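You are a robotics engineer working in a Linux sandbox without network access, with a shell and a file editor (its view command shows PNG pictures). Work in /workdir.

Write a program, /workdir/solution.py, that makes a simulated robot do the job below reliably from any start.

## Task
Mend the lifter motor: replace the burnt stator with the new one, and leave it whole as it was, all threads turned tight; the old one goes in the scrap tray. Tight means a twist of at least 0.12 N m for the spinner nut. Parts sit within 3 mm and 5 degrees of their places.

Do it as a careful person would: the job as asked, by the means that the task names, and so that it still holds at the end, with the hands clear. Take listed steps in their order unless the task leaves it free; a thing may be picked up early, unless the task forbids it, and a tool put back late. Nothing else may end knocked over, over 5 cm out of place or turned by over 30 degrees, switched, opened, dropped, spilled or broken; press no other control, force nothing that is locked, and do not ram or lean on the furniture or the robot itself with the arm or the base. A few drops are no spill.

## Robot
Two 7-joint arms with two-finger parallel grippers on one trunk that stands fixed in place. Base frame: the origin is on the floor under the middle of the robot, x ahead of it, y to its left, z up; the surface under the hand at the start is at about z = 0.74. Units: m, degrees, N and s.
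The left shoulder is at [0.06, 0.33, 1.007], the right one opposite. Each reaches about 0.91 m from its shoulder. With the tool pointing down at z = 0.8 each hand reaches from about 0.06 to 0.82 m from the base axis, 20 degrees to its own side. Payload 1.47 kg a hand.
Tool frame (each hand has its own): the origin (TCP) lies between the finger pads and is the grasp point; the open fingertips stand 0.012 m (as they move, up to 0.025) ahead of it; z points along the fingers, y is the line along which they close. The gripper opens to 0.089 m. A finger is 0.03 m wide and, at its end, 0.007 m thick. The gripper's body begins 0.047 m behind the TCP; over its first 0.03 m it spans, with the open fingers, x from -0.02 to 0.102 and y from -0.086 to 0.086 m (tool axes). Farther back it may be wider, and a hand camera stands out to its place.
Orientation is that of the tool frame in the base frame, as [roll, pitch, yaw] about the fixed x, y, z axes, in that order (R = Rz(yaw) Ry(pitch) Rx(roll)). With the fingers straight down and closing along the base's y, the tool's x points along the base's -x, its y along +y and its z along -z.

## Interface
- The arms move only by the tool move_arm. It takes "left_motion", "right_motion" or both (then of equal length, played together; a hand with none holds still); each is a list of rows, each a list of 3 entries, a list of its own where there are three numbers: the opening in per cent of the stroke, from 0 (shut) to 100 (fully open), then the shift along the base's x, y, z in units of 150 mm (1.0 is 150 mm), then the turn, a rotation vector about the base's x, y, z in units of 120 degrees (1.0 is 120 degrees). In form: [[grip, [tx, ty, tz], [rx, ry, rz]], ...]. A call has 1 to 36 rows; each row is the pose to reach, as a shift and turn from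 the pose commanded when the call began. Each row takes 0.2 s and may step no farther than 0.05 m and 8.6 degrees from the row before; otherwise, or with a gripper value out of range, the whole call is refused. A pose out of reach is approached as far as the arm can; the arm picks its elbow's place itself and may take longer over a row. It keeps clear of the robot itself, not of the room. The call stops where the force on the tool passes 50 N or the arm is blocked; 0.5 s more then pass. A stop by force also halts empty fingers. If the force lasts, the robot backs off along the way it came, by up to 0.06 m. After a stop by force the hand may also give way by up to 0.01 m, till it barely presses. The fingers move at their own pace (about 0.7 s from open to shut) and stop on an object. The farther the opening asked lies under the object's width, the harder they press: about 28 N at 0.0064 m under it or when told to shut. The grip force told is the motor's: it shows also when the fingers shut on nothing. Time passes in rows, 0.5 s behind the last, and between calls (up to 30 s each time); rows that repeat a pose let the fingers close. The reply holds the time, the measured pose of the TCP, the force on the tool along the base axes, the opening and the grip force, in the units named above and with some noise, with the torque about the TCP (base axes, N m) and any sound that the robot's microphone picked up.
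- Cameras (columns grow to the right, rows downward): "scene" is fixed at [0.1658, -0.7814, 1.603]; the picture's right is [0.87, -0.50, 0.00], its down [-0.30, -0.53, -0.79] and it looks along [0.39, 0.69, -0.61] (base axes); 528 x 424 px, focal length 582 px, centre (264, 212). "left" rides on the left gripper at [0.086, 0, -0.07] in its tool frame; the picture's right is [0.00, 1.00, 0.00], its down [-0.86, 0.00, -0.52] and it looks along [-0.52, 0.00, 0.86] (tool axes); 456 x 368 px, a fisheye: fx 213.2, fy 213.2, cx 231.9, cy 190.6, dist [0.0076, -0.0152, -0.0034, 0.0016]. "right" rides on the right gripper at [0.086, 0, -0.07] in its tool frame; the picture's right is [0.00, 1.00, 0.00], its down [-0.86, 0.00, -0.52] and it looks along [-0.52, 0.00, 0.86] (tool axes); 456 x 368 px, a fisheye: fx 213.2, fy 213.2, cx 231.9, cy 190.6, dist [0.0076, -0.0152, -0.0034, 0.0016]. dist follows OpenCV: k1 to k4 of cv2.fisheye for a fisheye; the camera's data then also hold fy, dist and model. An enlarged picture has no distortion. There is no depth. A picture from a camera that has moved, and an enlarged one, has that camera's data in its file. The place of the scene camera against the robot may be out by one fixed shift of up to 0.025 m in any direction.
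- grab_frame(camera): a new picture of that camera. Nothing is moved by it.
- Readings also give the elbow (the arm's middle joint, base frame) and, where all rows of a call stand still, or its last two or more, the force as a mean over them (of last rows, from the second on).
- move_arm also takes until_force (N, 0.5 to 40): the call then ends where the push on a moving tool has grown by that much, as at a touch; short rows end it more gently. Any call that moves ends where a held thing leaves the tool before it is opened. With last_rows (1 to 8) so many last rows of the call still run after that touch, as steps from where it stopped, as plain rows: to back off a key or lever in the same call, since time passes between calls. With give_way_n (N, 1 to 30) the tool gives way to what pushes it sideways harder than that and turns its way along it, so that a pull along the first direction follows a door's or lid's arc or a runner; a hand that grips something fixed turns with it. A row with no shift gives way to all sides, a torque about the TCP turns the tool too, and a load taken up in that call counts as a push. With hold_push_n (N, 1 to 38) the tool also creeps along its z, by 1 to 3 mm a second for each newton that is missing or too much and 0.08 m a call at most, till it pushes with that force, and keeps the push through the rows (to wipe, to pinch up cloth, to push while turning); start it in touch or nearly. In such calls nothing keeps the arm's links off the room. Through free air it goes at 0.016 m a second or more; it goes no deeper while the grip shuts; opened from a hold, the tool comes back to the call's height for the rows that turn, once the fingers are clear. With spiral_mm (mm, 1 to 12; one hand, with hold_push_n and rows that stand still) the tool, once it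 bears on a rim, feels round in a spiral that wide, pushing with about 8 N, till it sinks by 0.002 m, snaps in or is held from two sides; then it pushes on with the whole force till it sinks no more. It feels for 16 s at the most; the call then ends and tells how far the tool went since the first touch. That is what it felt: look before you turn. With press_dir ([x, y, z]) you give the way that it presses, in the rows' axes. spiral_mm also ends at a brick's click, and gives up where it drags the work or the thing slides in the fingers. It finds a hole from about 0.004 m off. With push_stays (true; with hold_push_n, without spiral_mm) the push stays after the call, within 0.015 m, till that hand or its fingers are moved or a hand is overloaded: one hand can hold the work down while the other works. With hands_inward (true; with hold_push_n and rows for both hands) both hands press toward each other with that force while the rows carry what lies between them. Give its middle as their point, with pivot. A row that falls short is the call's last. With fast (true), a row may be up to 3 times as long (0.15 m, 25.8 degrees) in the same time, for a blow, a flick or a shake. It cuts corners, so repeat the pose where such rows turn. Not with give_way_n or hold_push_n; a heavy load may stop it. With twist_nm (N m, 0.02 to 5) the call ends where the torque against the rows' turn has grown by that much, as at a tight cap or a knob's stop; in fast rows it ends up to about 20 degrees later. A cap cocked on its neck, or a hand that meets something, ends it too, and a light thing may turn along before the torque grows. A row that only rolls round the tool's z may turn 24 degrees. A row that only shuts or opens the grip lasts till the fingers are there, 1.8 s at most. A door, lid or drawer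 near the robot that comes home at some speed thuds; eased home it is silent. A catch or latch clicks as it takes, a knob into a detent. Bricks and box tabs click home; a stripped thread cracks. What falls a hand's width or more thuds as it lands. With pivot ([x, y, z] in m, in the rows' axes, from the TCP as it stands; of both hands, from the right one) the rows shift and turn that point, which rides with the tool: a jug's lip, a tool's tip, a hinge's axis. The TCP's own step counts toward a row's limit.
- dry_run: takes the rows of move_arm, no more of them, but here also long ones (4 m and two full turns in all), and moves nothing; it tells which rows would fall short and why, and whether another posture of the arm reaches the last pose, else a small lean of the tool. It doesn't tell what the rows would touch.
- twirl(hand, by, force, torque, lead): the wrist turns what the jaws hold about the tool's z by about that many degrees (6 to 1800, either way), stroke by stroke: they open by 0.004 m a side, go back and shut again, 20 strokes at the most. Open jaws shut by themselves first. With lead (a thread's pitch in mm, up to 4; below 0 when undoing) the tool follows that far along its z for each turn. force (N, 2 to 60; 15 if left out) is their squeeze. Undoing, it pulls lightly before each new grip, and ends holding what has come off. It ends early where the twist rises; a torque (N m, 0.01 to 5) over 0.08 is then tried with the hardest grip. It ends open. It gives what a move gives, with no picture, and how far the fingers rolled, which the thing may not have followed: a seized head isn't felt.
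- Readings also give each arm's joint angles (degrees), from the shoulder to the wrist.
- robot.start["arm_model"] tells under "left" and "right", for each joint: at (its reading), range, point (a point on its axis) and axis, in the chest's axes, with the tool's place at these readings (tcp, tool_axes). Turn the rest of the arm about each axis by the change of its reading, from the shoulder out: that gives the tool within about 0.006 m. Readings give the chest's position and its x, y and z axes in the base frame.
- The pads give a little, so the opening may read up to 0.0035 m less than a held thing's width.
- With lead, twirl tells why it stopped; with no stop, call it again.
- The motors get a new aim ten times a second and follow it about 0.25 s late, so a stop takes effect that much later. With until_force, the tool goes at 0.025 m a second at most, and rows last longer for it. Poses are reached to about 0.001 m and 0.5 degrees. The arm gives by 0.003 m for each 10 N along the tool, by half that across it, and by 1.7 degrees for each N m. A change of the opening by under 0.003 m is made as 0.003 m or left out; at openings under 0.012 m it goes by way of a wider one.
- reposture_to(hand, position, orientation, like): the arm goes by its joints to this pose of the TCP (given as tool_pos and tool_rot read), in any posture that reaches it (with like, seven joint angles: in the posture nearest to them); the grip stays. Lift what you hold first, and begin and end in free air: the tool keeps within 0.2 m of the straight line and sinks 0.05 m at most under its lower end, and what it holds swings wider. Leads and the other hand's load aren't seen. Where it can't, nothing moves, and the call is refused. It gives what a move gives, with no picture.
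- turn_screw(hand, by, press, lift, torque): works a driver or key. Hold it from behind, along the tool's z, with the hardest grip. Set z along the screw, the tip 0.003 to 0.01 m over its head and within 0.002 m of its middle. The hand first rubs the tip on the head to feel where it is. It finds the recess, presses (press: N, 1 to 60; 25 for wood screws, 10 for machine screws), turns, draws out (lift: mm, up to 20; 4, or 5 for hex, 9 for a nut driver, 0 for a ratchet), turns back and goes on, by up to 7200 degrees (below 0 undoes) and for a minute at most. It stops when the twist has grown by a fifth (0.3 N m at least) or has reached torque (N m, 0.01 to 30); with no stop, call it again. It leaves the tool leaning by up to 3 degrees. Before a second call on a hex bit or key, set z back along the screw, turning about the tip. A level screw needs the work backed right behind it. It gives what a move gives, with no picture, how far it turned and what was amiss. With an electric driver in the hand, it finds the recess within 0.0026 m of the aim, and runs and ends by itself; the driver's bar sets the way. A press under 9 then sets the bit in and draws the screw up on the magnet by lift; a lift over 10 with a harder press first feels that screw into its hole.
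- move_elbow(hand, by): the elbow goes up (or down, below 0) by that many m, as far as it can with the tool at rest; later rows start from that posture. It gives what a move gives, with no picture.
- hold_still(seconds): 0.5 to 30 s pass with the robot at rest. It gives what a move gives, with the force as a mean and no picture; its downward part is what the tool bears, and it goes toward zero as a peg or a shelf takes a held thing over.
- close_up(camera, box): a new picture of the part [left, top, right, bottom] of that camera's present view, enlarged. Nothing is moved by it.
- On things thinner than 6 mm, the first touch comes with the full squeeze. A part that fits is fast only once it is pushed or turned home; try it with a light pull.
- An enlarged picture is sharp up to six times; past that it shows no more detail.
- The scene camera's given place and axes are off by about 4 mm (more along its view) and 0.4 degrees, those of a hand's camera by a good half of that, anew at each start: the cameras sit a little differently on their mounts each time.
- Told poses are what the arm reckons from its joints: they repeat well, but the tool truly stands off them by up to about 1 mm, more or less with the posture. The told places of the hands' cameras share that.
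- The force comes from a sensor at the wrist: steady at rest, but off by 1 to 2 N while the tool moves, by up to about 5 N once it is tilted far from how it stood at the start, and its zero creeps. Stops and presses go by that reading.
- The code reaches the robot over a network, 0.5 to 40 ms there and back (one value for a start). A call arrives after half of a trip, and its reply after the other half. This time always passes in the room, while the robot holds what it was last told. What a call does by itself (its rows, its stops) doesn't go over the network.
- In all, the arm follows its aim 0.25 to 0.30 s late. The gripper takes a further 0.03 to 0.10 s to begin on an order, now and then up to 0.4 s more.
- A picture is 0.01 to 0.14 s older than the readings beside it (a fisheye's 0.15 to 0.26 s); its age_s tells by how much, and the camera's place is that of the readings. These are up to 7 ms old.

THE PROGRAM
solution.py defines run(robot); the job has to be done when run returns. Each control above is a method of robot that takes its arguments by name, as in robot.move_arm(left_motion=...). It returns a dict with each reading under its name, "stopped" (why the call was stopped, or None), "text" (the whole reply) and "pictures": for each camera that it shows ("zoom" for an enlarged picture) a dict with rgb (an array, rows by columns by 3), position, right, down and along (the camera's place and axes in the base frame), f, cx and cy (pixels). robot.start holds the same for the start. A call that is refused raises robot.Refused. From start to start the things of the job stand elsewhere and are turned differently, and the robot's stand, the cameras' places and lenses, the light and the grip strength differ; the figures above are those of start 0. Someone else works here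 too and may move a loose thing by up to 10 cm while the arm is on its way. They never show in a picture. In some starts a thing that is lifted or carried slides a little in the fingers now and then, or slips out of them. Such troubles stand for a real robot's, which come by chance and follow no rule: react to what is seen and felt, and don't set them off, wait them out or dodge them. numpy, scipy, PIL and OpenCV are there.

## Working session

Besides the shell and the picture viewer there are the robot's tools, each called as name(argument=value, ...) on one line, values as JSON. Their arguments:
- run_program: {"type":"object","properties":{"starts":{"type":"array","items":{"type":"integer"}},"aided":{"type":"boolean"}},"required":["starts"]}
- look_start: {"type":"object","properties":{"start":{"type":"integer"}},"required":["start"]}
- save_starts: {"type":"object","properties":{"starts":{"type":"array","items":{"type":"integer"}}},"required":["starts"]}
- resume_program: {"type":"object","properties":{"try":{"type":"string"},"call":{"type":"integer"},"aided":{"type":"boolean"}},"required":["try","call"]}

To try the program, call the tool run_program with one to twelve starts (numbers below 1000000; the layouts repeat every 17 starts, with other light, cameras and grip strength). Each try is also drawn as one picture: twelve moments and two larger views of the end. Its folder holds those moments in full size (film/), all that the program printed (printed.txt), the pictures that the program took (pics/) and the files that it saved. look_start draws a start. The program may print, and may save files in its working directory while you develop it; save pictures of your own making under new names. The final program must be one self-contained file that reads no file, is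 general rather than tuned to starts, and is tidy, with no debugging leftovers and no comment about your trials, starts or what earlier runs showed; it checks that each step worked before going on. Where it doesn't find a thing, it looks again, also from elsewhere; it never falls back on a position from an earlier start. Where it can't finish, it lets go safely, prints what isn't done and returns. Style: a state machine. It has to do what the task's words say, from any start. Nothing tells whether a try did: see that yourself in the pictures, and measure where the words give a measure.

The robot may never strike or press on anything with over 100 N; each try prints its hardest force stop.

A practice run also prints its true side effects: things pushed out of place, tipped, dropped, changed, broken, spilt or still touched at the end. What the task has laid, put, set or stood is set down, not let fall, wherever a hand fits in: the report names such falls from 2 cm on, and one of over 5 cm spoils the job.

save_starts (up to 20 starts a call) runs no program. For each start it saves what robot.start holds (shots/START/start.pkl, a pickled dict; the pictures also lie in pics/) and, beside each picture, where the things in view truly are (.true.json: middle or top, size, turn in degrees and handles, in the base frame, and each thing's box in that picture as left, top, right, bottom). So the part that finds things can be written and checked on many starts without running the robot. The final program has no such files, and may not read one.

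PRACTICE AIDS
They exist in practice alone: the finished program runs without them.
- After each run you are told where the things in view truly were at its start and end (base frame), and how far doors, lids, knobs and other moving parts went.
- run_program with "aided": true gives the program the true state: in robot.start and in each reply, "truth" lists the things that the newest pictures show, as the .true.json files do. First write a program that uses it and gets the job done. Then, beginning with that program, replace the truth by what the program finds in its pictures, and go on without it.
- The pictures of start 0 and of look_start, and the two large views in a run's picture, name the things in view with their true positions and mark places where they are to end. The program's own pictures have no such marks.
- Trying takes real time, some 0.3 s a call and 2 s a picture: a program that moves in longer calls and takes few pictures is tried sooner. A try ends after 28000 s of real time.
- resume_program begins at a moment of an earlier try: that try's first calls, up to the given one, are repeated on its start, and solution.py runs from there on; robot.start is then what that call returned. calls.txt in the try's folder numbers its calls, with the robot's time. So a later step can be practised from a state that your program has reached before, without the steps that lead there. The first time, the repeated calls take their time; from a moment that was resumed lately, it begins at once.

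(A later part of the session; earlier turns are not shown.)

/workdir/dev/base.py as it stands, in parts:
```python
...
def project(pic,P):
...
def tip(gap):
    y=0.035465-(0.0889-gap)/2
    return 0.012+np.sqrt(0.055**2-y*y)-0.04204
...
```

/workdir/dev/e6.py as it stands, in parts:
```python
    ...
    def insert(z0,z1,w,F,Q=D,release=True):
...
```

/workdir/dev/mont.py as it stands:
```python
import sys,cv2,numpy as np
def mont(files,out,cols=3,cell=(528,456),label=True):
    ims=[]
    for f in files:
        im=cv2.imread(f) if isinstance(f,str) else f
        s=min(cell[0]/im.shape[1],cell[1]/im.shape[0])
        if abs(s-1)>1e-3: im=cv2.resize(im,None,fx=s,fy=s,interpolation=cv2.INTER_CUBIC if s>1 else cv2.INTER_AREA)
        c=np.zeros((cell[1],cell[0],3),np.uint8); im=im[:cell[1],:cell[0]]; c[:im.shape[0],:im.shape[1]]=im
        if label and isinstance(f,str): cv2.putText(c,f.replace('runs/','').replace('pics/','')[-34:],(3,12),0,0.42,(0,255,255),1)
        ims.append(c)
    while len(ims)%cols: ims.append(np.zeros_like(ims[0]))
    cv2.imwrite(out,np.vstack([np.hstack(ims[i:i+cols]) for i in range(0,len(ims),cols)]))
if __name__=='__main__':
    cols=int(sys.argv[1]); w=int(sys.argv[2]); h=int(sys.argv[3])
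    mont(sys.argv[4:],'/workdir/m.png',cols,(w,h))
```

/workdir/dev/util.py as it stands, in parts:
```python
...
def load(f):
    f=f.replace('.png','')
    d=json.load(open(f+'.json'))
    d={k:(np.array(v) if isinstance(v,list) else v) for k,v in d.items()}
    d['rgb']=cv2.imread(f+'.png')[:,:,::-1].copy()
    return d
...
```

View /workdir/m.png

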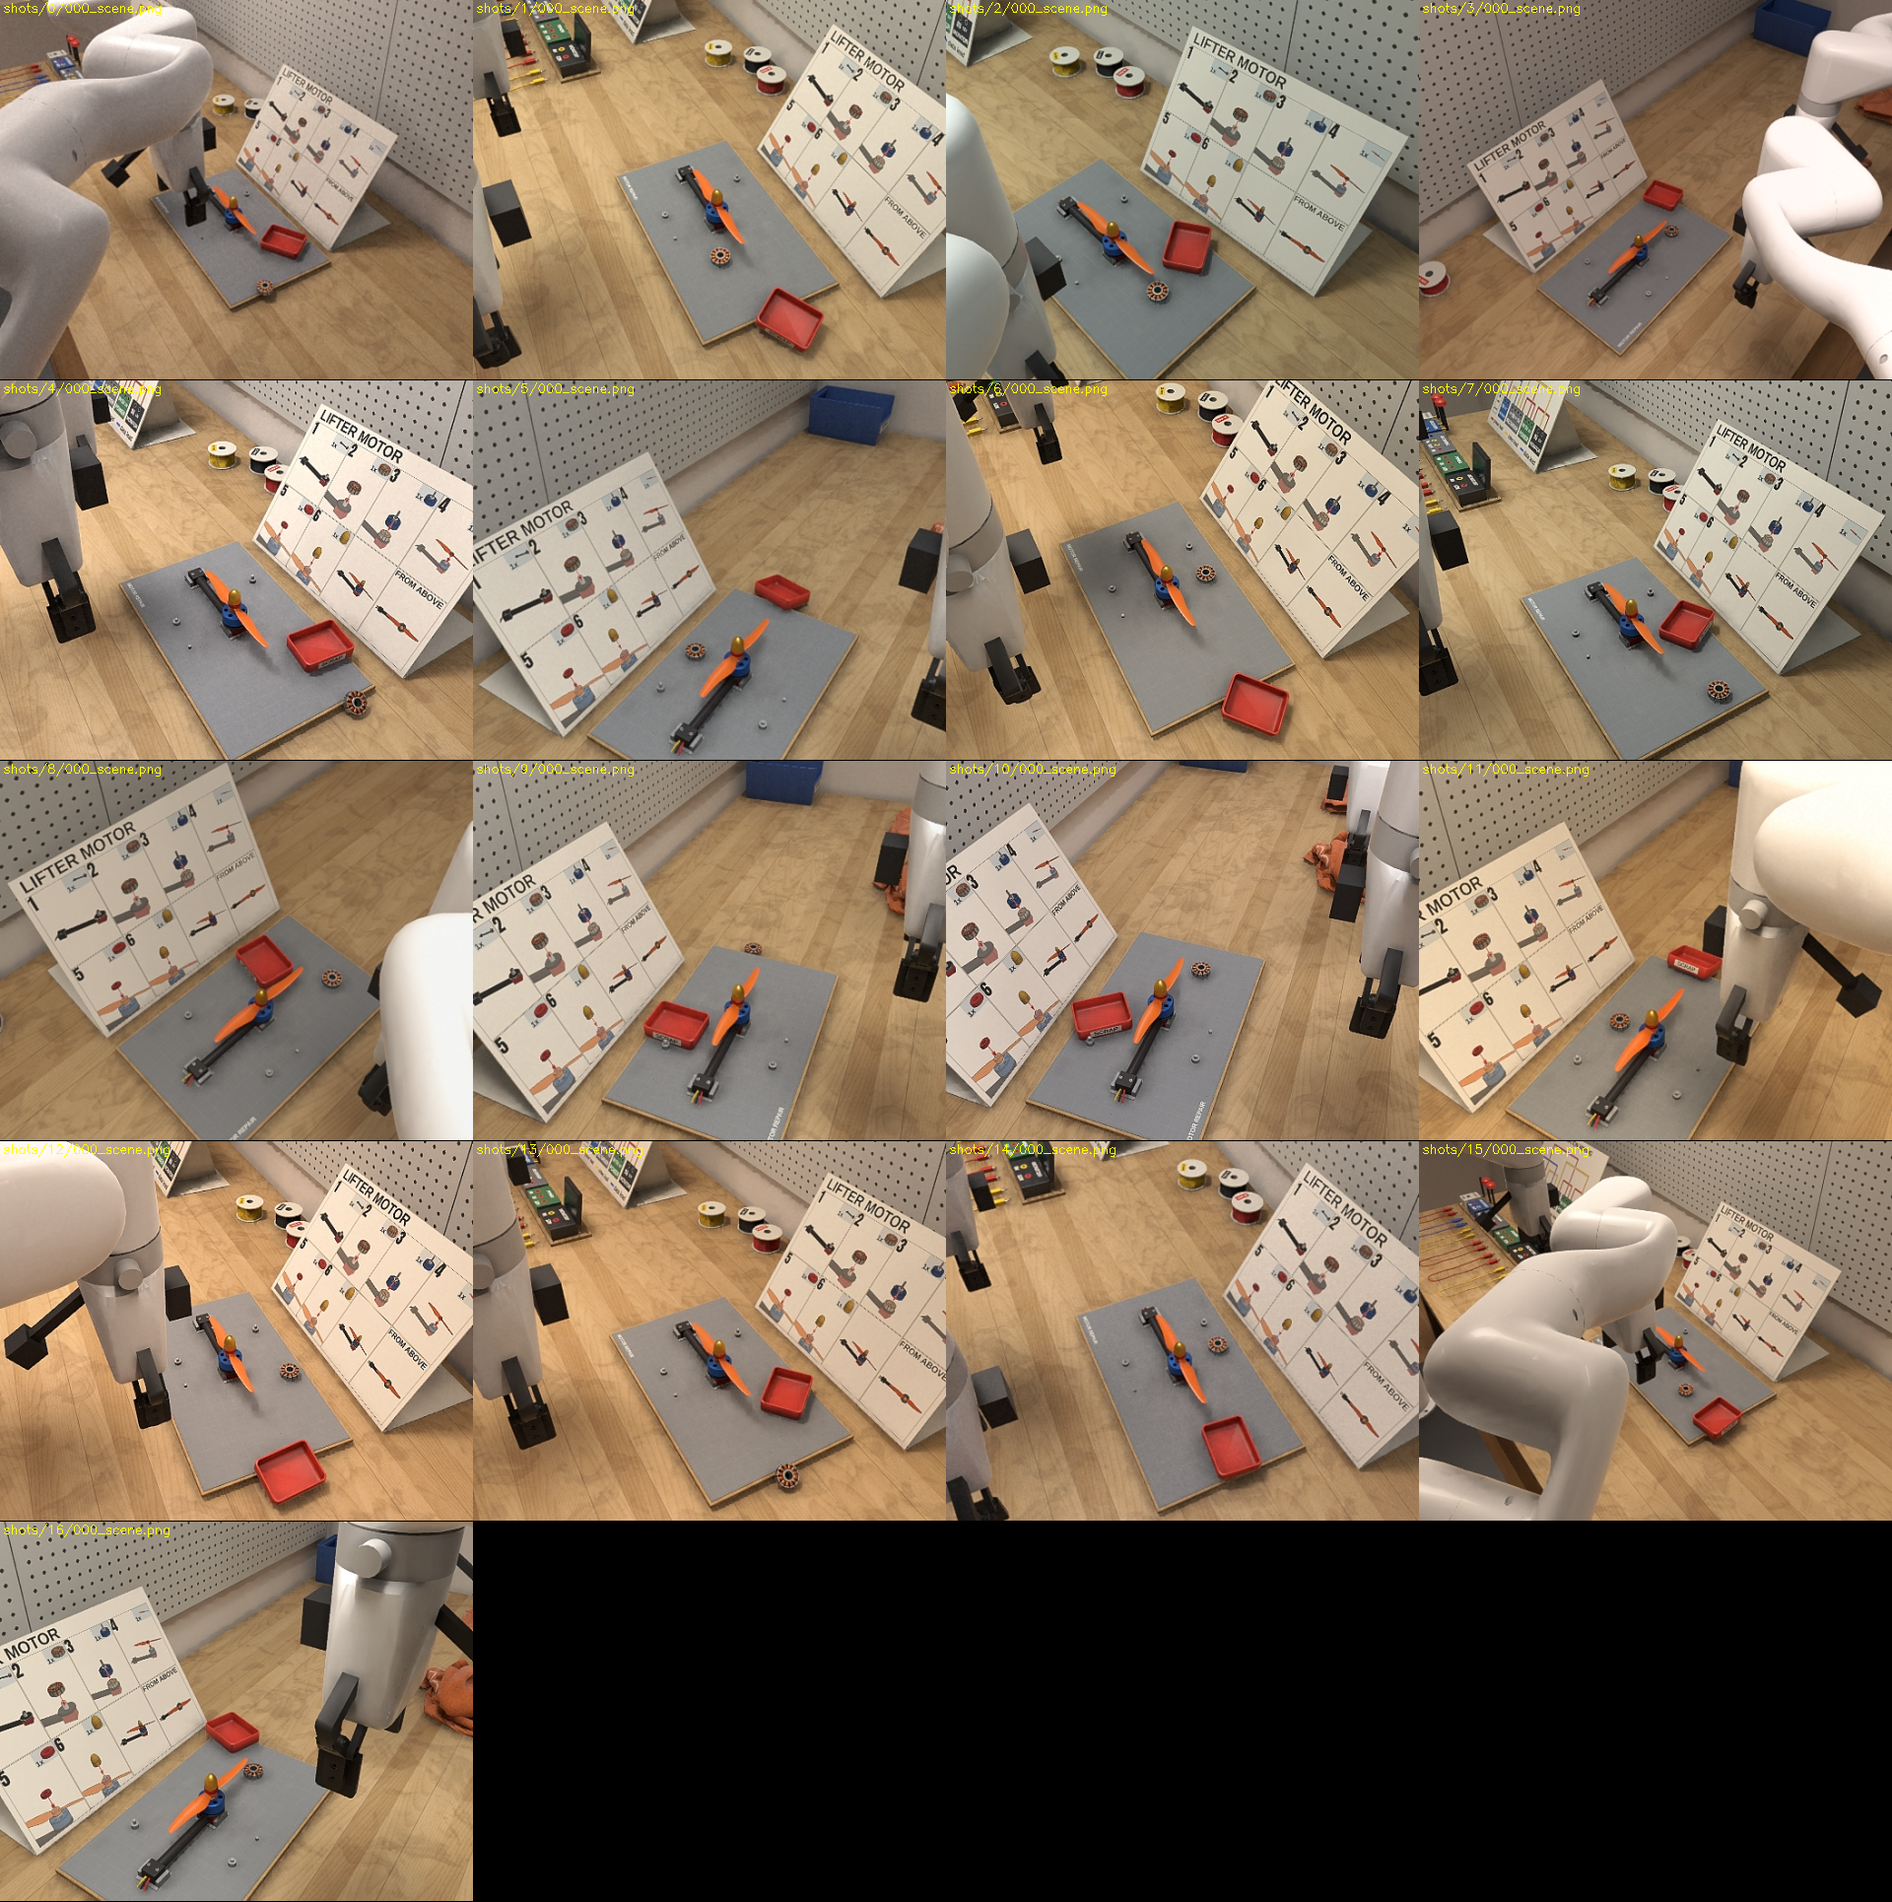

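```bash
cd /workdir; cat > dev/lay.py <<'E'
import json,numpy as np,pickle,glob
for s in list(range(18))+[21,30,1004]:
    T={}
    for c in ('scene','left','right'):
        for o in json.load(open(f'shots/{s}/pics/000_{c}.true.json'))['things']:
            if 'centre' in o: T[o['name']]=o
    M=np.array(T['motor repair board']['centre'])
    st=T.get('new stator'); tr=T.get('scrap tray')
    d=pickle.load(open(f'shots/{s}/start.pkl','rb'))
    print(s,M[:2],'st',st['centre'],st['tilt'],'tray',tr['centre'],tr['yaw'],tr['tilt'],'L',d['left_tool_pos'],d['left_joint angles'][6],'R',d['right_tool_pos'],d['right_joint angles'][6],[k for k in T if k not in('new stator','lifter propeller','propeller washer','motor bell','spinner nut','burnt stator','scrap tray','motor boom','motor repair board')])
E
python3 dev/lay.py; python3 dev/calib.py
```

```text
0 1282.6915069236272 [ 0.06 -1.93  0.33 -0.07 -0.07 -0.03] off rms px [0.77 1.11]
1 1307.8096145821887 [ 0.05 -1.93  0.41 -0.07 -0.07 -0.03] off rms px [0.77 1.1 ]
2 1274.7932886474891 [ 0.05 -1.94  0.36 -0.06 -0.08 -0.03] off rms px [0.77 1.1 ]
3 1166.7755475382662 [ 0.05 -1.97  0.36 -0.05 -0.07 -0.03] off rms px [0.77 1.1 ]
4 1013.4810998824789 [ 0.04 -2.07  0.33 -0.02 -0.08 -0.03] off rms px [0.76 1.07]
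5 957.6648433355617 [ 0.05 -2.09  0.35 -0.02 -0.08 -0.03] off rms px [0.76 1.06]
bell [561.49  -1.24 754.  ] [21.06  0.02 16.07 19.5  17.76 14.05  3.71  9.04 21.34 29.62] [ 0.48  0.39  1.13  0.36  0.07  1.11  1.32  2.15 -0.12  2.71  0.5   0.24]
washer [595.24  68.78 754.  ] [10.94  0.18  5.62  4.36  5.99] [ 0.7   0.58 -0.06 -3.11 -0.5  -1.22  0.29 -0.56 -1.47 -0.72 -0.28  0.69]
nut [550.58  70.16 754.  ] [ 9.89 11.85  9.39  8.67  6.96  4.6   1.5 ] [ 0.18 -0.23  0.41  1.04 -0.96 -0.69 -0.34  0.82 -0.34 -0.71  0.13  0.35]
post [640.7  129.12 754.  ] [ 6.06 38.46 21.07 23.37  4.83 40.96  3.55 40.99] [ 0.36  1.83 -0.99 -2.03 -0.42 -0.56 -1.62  0.66 -1.8  -0.25  0.08  0.04]
hub [693.84 128.78 754.  ] [ 3.31 10.    9.17] [ 0.58  0.25  0.17  0.36 -0.12 -1.22 -0.51 -0.55  1.36 -0.08  0.93  0.08]
stator [728.01 140.03 754.  ] [ 6.31 13.99  8.68] [ 1.23 -0.89 -0.19 -0.89 -0.67  0.05  0.21 -0.94]
burnt [640.48  -0.99 754.  ] [ 6.35 13.38  9.   17.5   1.22 11.84] [-0.27 -0.32  0.11 -0.93 -0.01  1.1  -0.75 -0.33 -0.48  0.81  1.38  0.19]Traceback (most recent call last):
  File "/workdir/dev/lay.py", line 10, in <module>
    print(s,M[:2],'st',st['centre'],st['tilt'],'tray',tr['centre'],tr['yaw'],tr['tilt'],'L',d['left_tool_pos'],d['left_joint angles'][6],'R',d['right_tool_pos'],d['right_joint angles'][6],[k for k in T if k not in('new stator','lifter propeller','propeller washer','motor bell','spinner nut','burnt stator','scrap tray','motor boom','motor repair board')])
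                                                      ~~^^^^^^^^^^
TypeError: 'NoneType' object is not subscriptable
```

View /workdir/m.png

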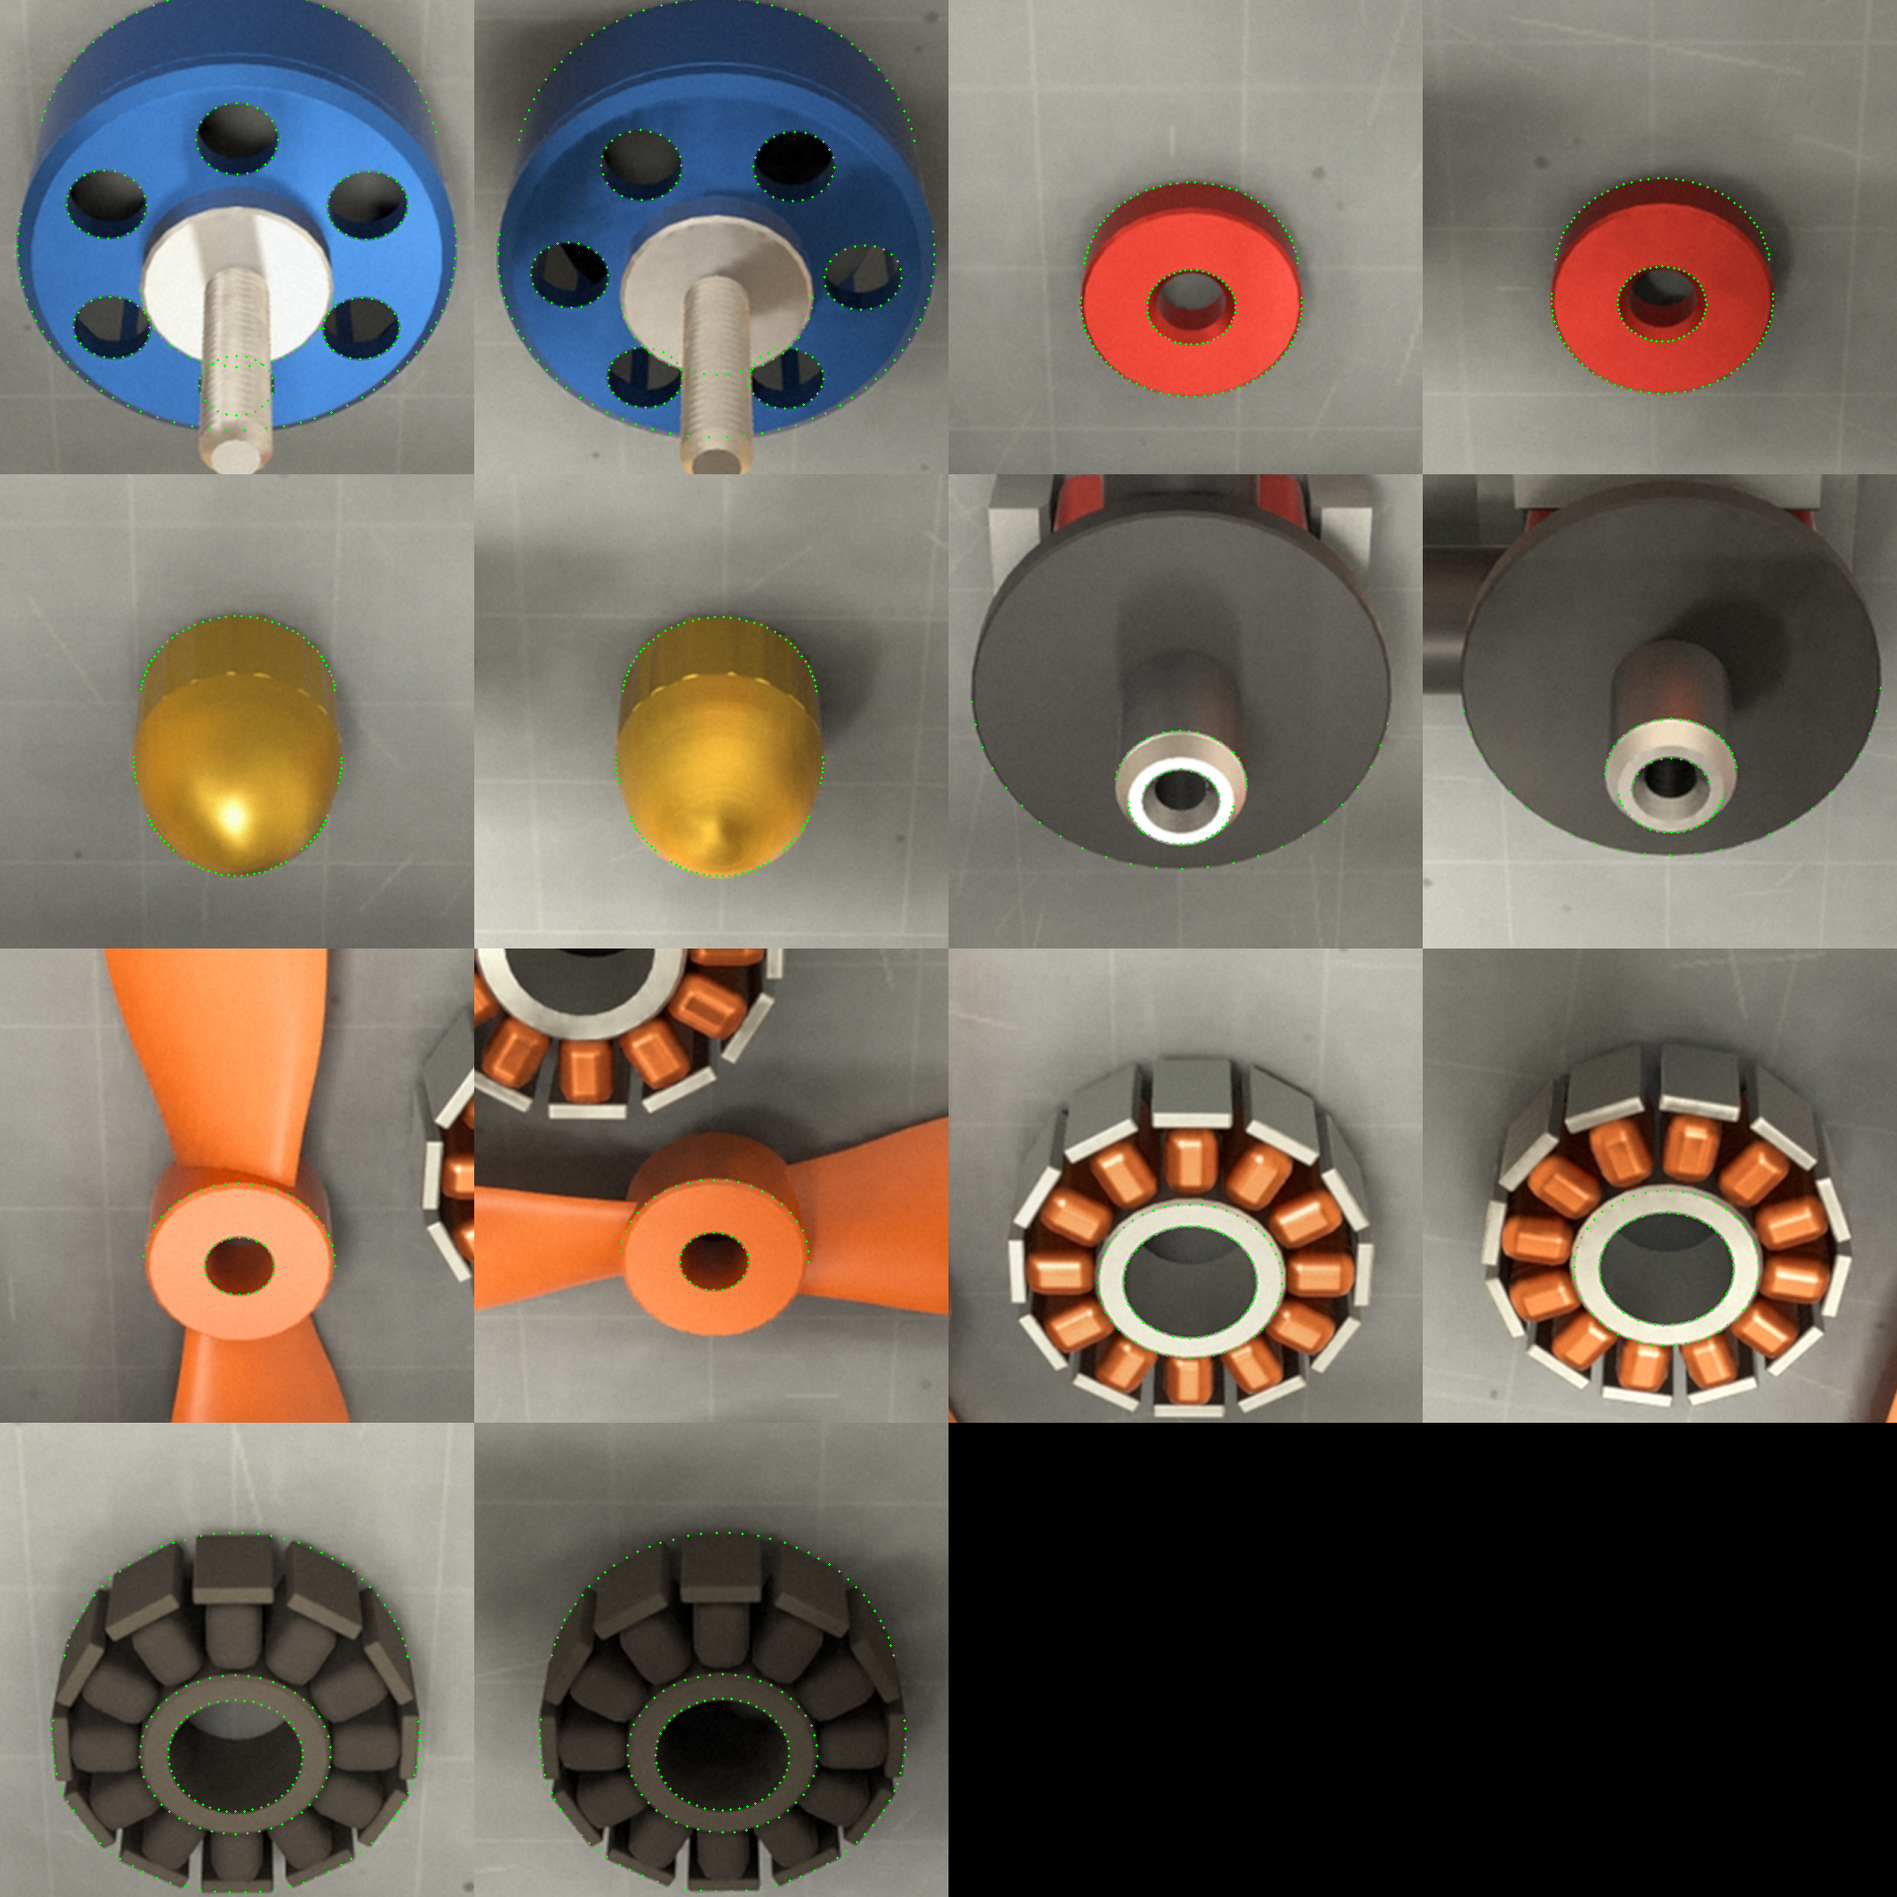

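```bash
cd /workdir; cat > dev/lay.py <<'E'
import json,numpy as np,pickle,glob
def truth(s):
    T={}
    for c in ('scene','left','right'):
        for o in json.load(open(f'/workdir/shots/{s}/pics/000_{c}.true.json'))['things']:
            if 'centre' in o: T[o['name']]=o
    return T
if __name__=='__main__':
  for s in list(range(18))+[21,30,1004]:
    T=truth(s)
    M=np.array(T['motor repair board']['centre'])
    st=T.get('new stator',{}); tr=T.get('scrap tray',{})
    d=pickle.load(open(f'shots/{s}/start.pkl','rb'))
    print(s,M,'st',st.get('centre'),st.get('tilt'),'tray',tr.get('centre'),tr.get('yaw'),tr.get('tilt'),'L',np.round(d['left_tool_pos'],2),d['left_joint angles'][6],'R',np.round(d['right_tool_pos'],2),d['right_joint angles'][6], d['chest position'])
  for s in (0,6,9): print([(k,v['centre'],v['size'],v['yaw']) for k,v in truth(s).items() if k not in('new stator','lifter propeller','propeller washer','motor bell','spinner nut','burnt stator','scrap tray','motor boom','motor repair board')])
  print(d.keys())
E
python3 dev/lay.py; python3 - <<'E'
import sys,pickle; sys.path.insert(0,'/workdir/dev')
from mont import mont
from base import *
D=pickle.load(open('/workdir/runs/009_start6/cal.pkl','rb'))
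ims=[]
for z in D['finger']:
    im=z['rgb'][:,:,::-1].copy(); im=(255*(im/255)**0.6).astype(np.uint8)
    p,Rm=z['tool']; g=z['gap']
    z2=dict(z); A=np.array([z['right'],z['down'],z['along']]); z2['position']=z['position']+A.T@np.array([0.05,-2.09,0.35])/1000
    for s in(-1,1):
        for x in(-.015,.015):
            for t in(0,.007):
                for b in (0,.01,.02):
                    u,v=project(z2,p+Rm@[x,s*(g/2+t),tip(g)-b])[0]; cv2.circle(im,(int(u),int(v)),2,(0,255,0) if b==0 else (0,0,255),-1)
    ims.append(im)
mont(ims,'/workdir/m.png',3,(456,456))
E
```

```text
0 [0.64  0.03  0.755] st [0.596, -0.175, 0.761] 0 tray None None None L [0.48 0.23 1.  ] -145.3 R [ 0.42 -0.2   1.09] -139.7 [-0.0002, -0.0, 1.007]
1 [0.74  0.18  0.755] st [0.708, 0.103, 0.761] 0 tray None None None L [0.45 0.29 1.05] 156.9 R [ 0.38 -0.08  1.1 ] -141.4 [0.0002, -0.0002, 1.0071]
2 [0.69  0.08  0.755] st [0.689, -0.028, 0.761] 0 tray None None None L [0.45 0.29 1.05] -152.5 R [ 0.44 -0.13  1.06] -149.9 [0.0, 0.0001, 1.007]
3 [0.69  0.08  0.755] st [0.682, -0.035, 0.761] 0 tray [0.773, -0.114, 0.766] 12.0 0 L [0.35 0.18 1.11] -142.2 R [ 0.44 -0.14  1.05] -142.2 [0.0003, 0.0001, 1.007]
4 [0.64  0.03  0.755] st [0.72, -0.189, 0.756] 36 tray None None None L [0.48 0.22 1.  ] -162.7 R [ 0.37 -0.12  1.1 ] -139.3 [-0.0001, 0.0001, 1.007]
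5 [0.69  0.08  0.755] st [0.776, 0.071, 0.761] 0 tray [0.727, -0.156, 0.761] -16.0 11 L [0.4  0.22 1.06] -156.6 R [ 0.42 -0.19  1.07] -139.2 [-0.0002, 0.0001, 1.007]
6 [0.64  0.13  0.755] st [0.723, 0.141, 0.761] 0 tray [0.67, -0.111, 0.761] 133.0 9 L [0.53 0.33 1.  ] 158.5 R [ 0.39 -0.06  1.09] -140.9 [0.0001, -0.0001, 1.0071]
7 [0.69  0.08  0.755] st [0.745, -0.095, 0.761] 0 tray None None None L [0.41 0.21 1.05] -136.0 R [ 0.38 -0.09  1.06] -141.5 [-0.0001, 0.0001, 1.0069]
8 [0.64  0.18  0.755] st [0.605, 0.034, 0.761] 0 tray None None None L [0.39 0.25 1.08] -134.2 R [ 0.38 -0.1   1.06] -141.2 [0.0001, -0.0001, 1.0069]
9 [0.64  0.08  0.755] st [0.689, -0.152, 0.747] 0 tray [0.728, 0.124, 0.766] 179.0 0 L [0.41 0.21 1.05] -156.0 R [ 0.43 -0.17  1.08] -139.7 [0.0, 0.0003, 1.0069]
10 [0.69  0.08  0.755] st [0.664, -0.051, 0.761] 0 tray None None None L [0.41 0.22 1.05] -135.5 R [ 0.45 -0.11  1.01] -150.4 [0.0, -0.0, 1.0069]
11 [0.64  0.18  0.755] st [0.715, 0.163, 0.761] 0 tray [0.677, -0.04, 0.763] 179.0 19 L [0.45 0.28 1.02] -154.5 R [ 0.46 -0.03  1.03] -142.6 [0.0002, -0.0001, 1.007]
12 [0.64  0.13  0.755] st [0.737, 0.085, 0.761] 0 tray [0.644, -0.1, 0.761] -176.0 15 L [0.34 0.19 1.11] -138.2 R [ 0.45 -0.1   1.05] -149.8 [-0.0001, 0.0001, 1.0072]
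13 [0.69  0.08  0.755] st [0.682, -0.141, 0.755] 32 tray None None None L [0.42 0.2  1.05] -155.2 R [ 0.38 -0.11  1.06] -141.2 [-0.0, 0.0002, 1.0071]
14 [0.69  0.18  0.755] st [0.777, 0.205, 0.761] 0 tray [0.703, 0.013, 0.766] 84.0 0 L [0.43 0.32 1.02] -143.4 R [ 0.39 -0.03  1.06] -138.4 [-0.0001, -0.0001, 1.0071]Traceback (most recent call last):
  File "/workdir/dev/lay.py", line 11, in <module>
    M=np.array(T['motor repair board']['centre'])
               ~^^^^^^^^^^^^^^^^^^^^^^
KeyError: 'motor repair board'
```

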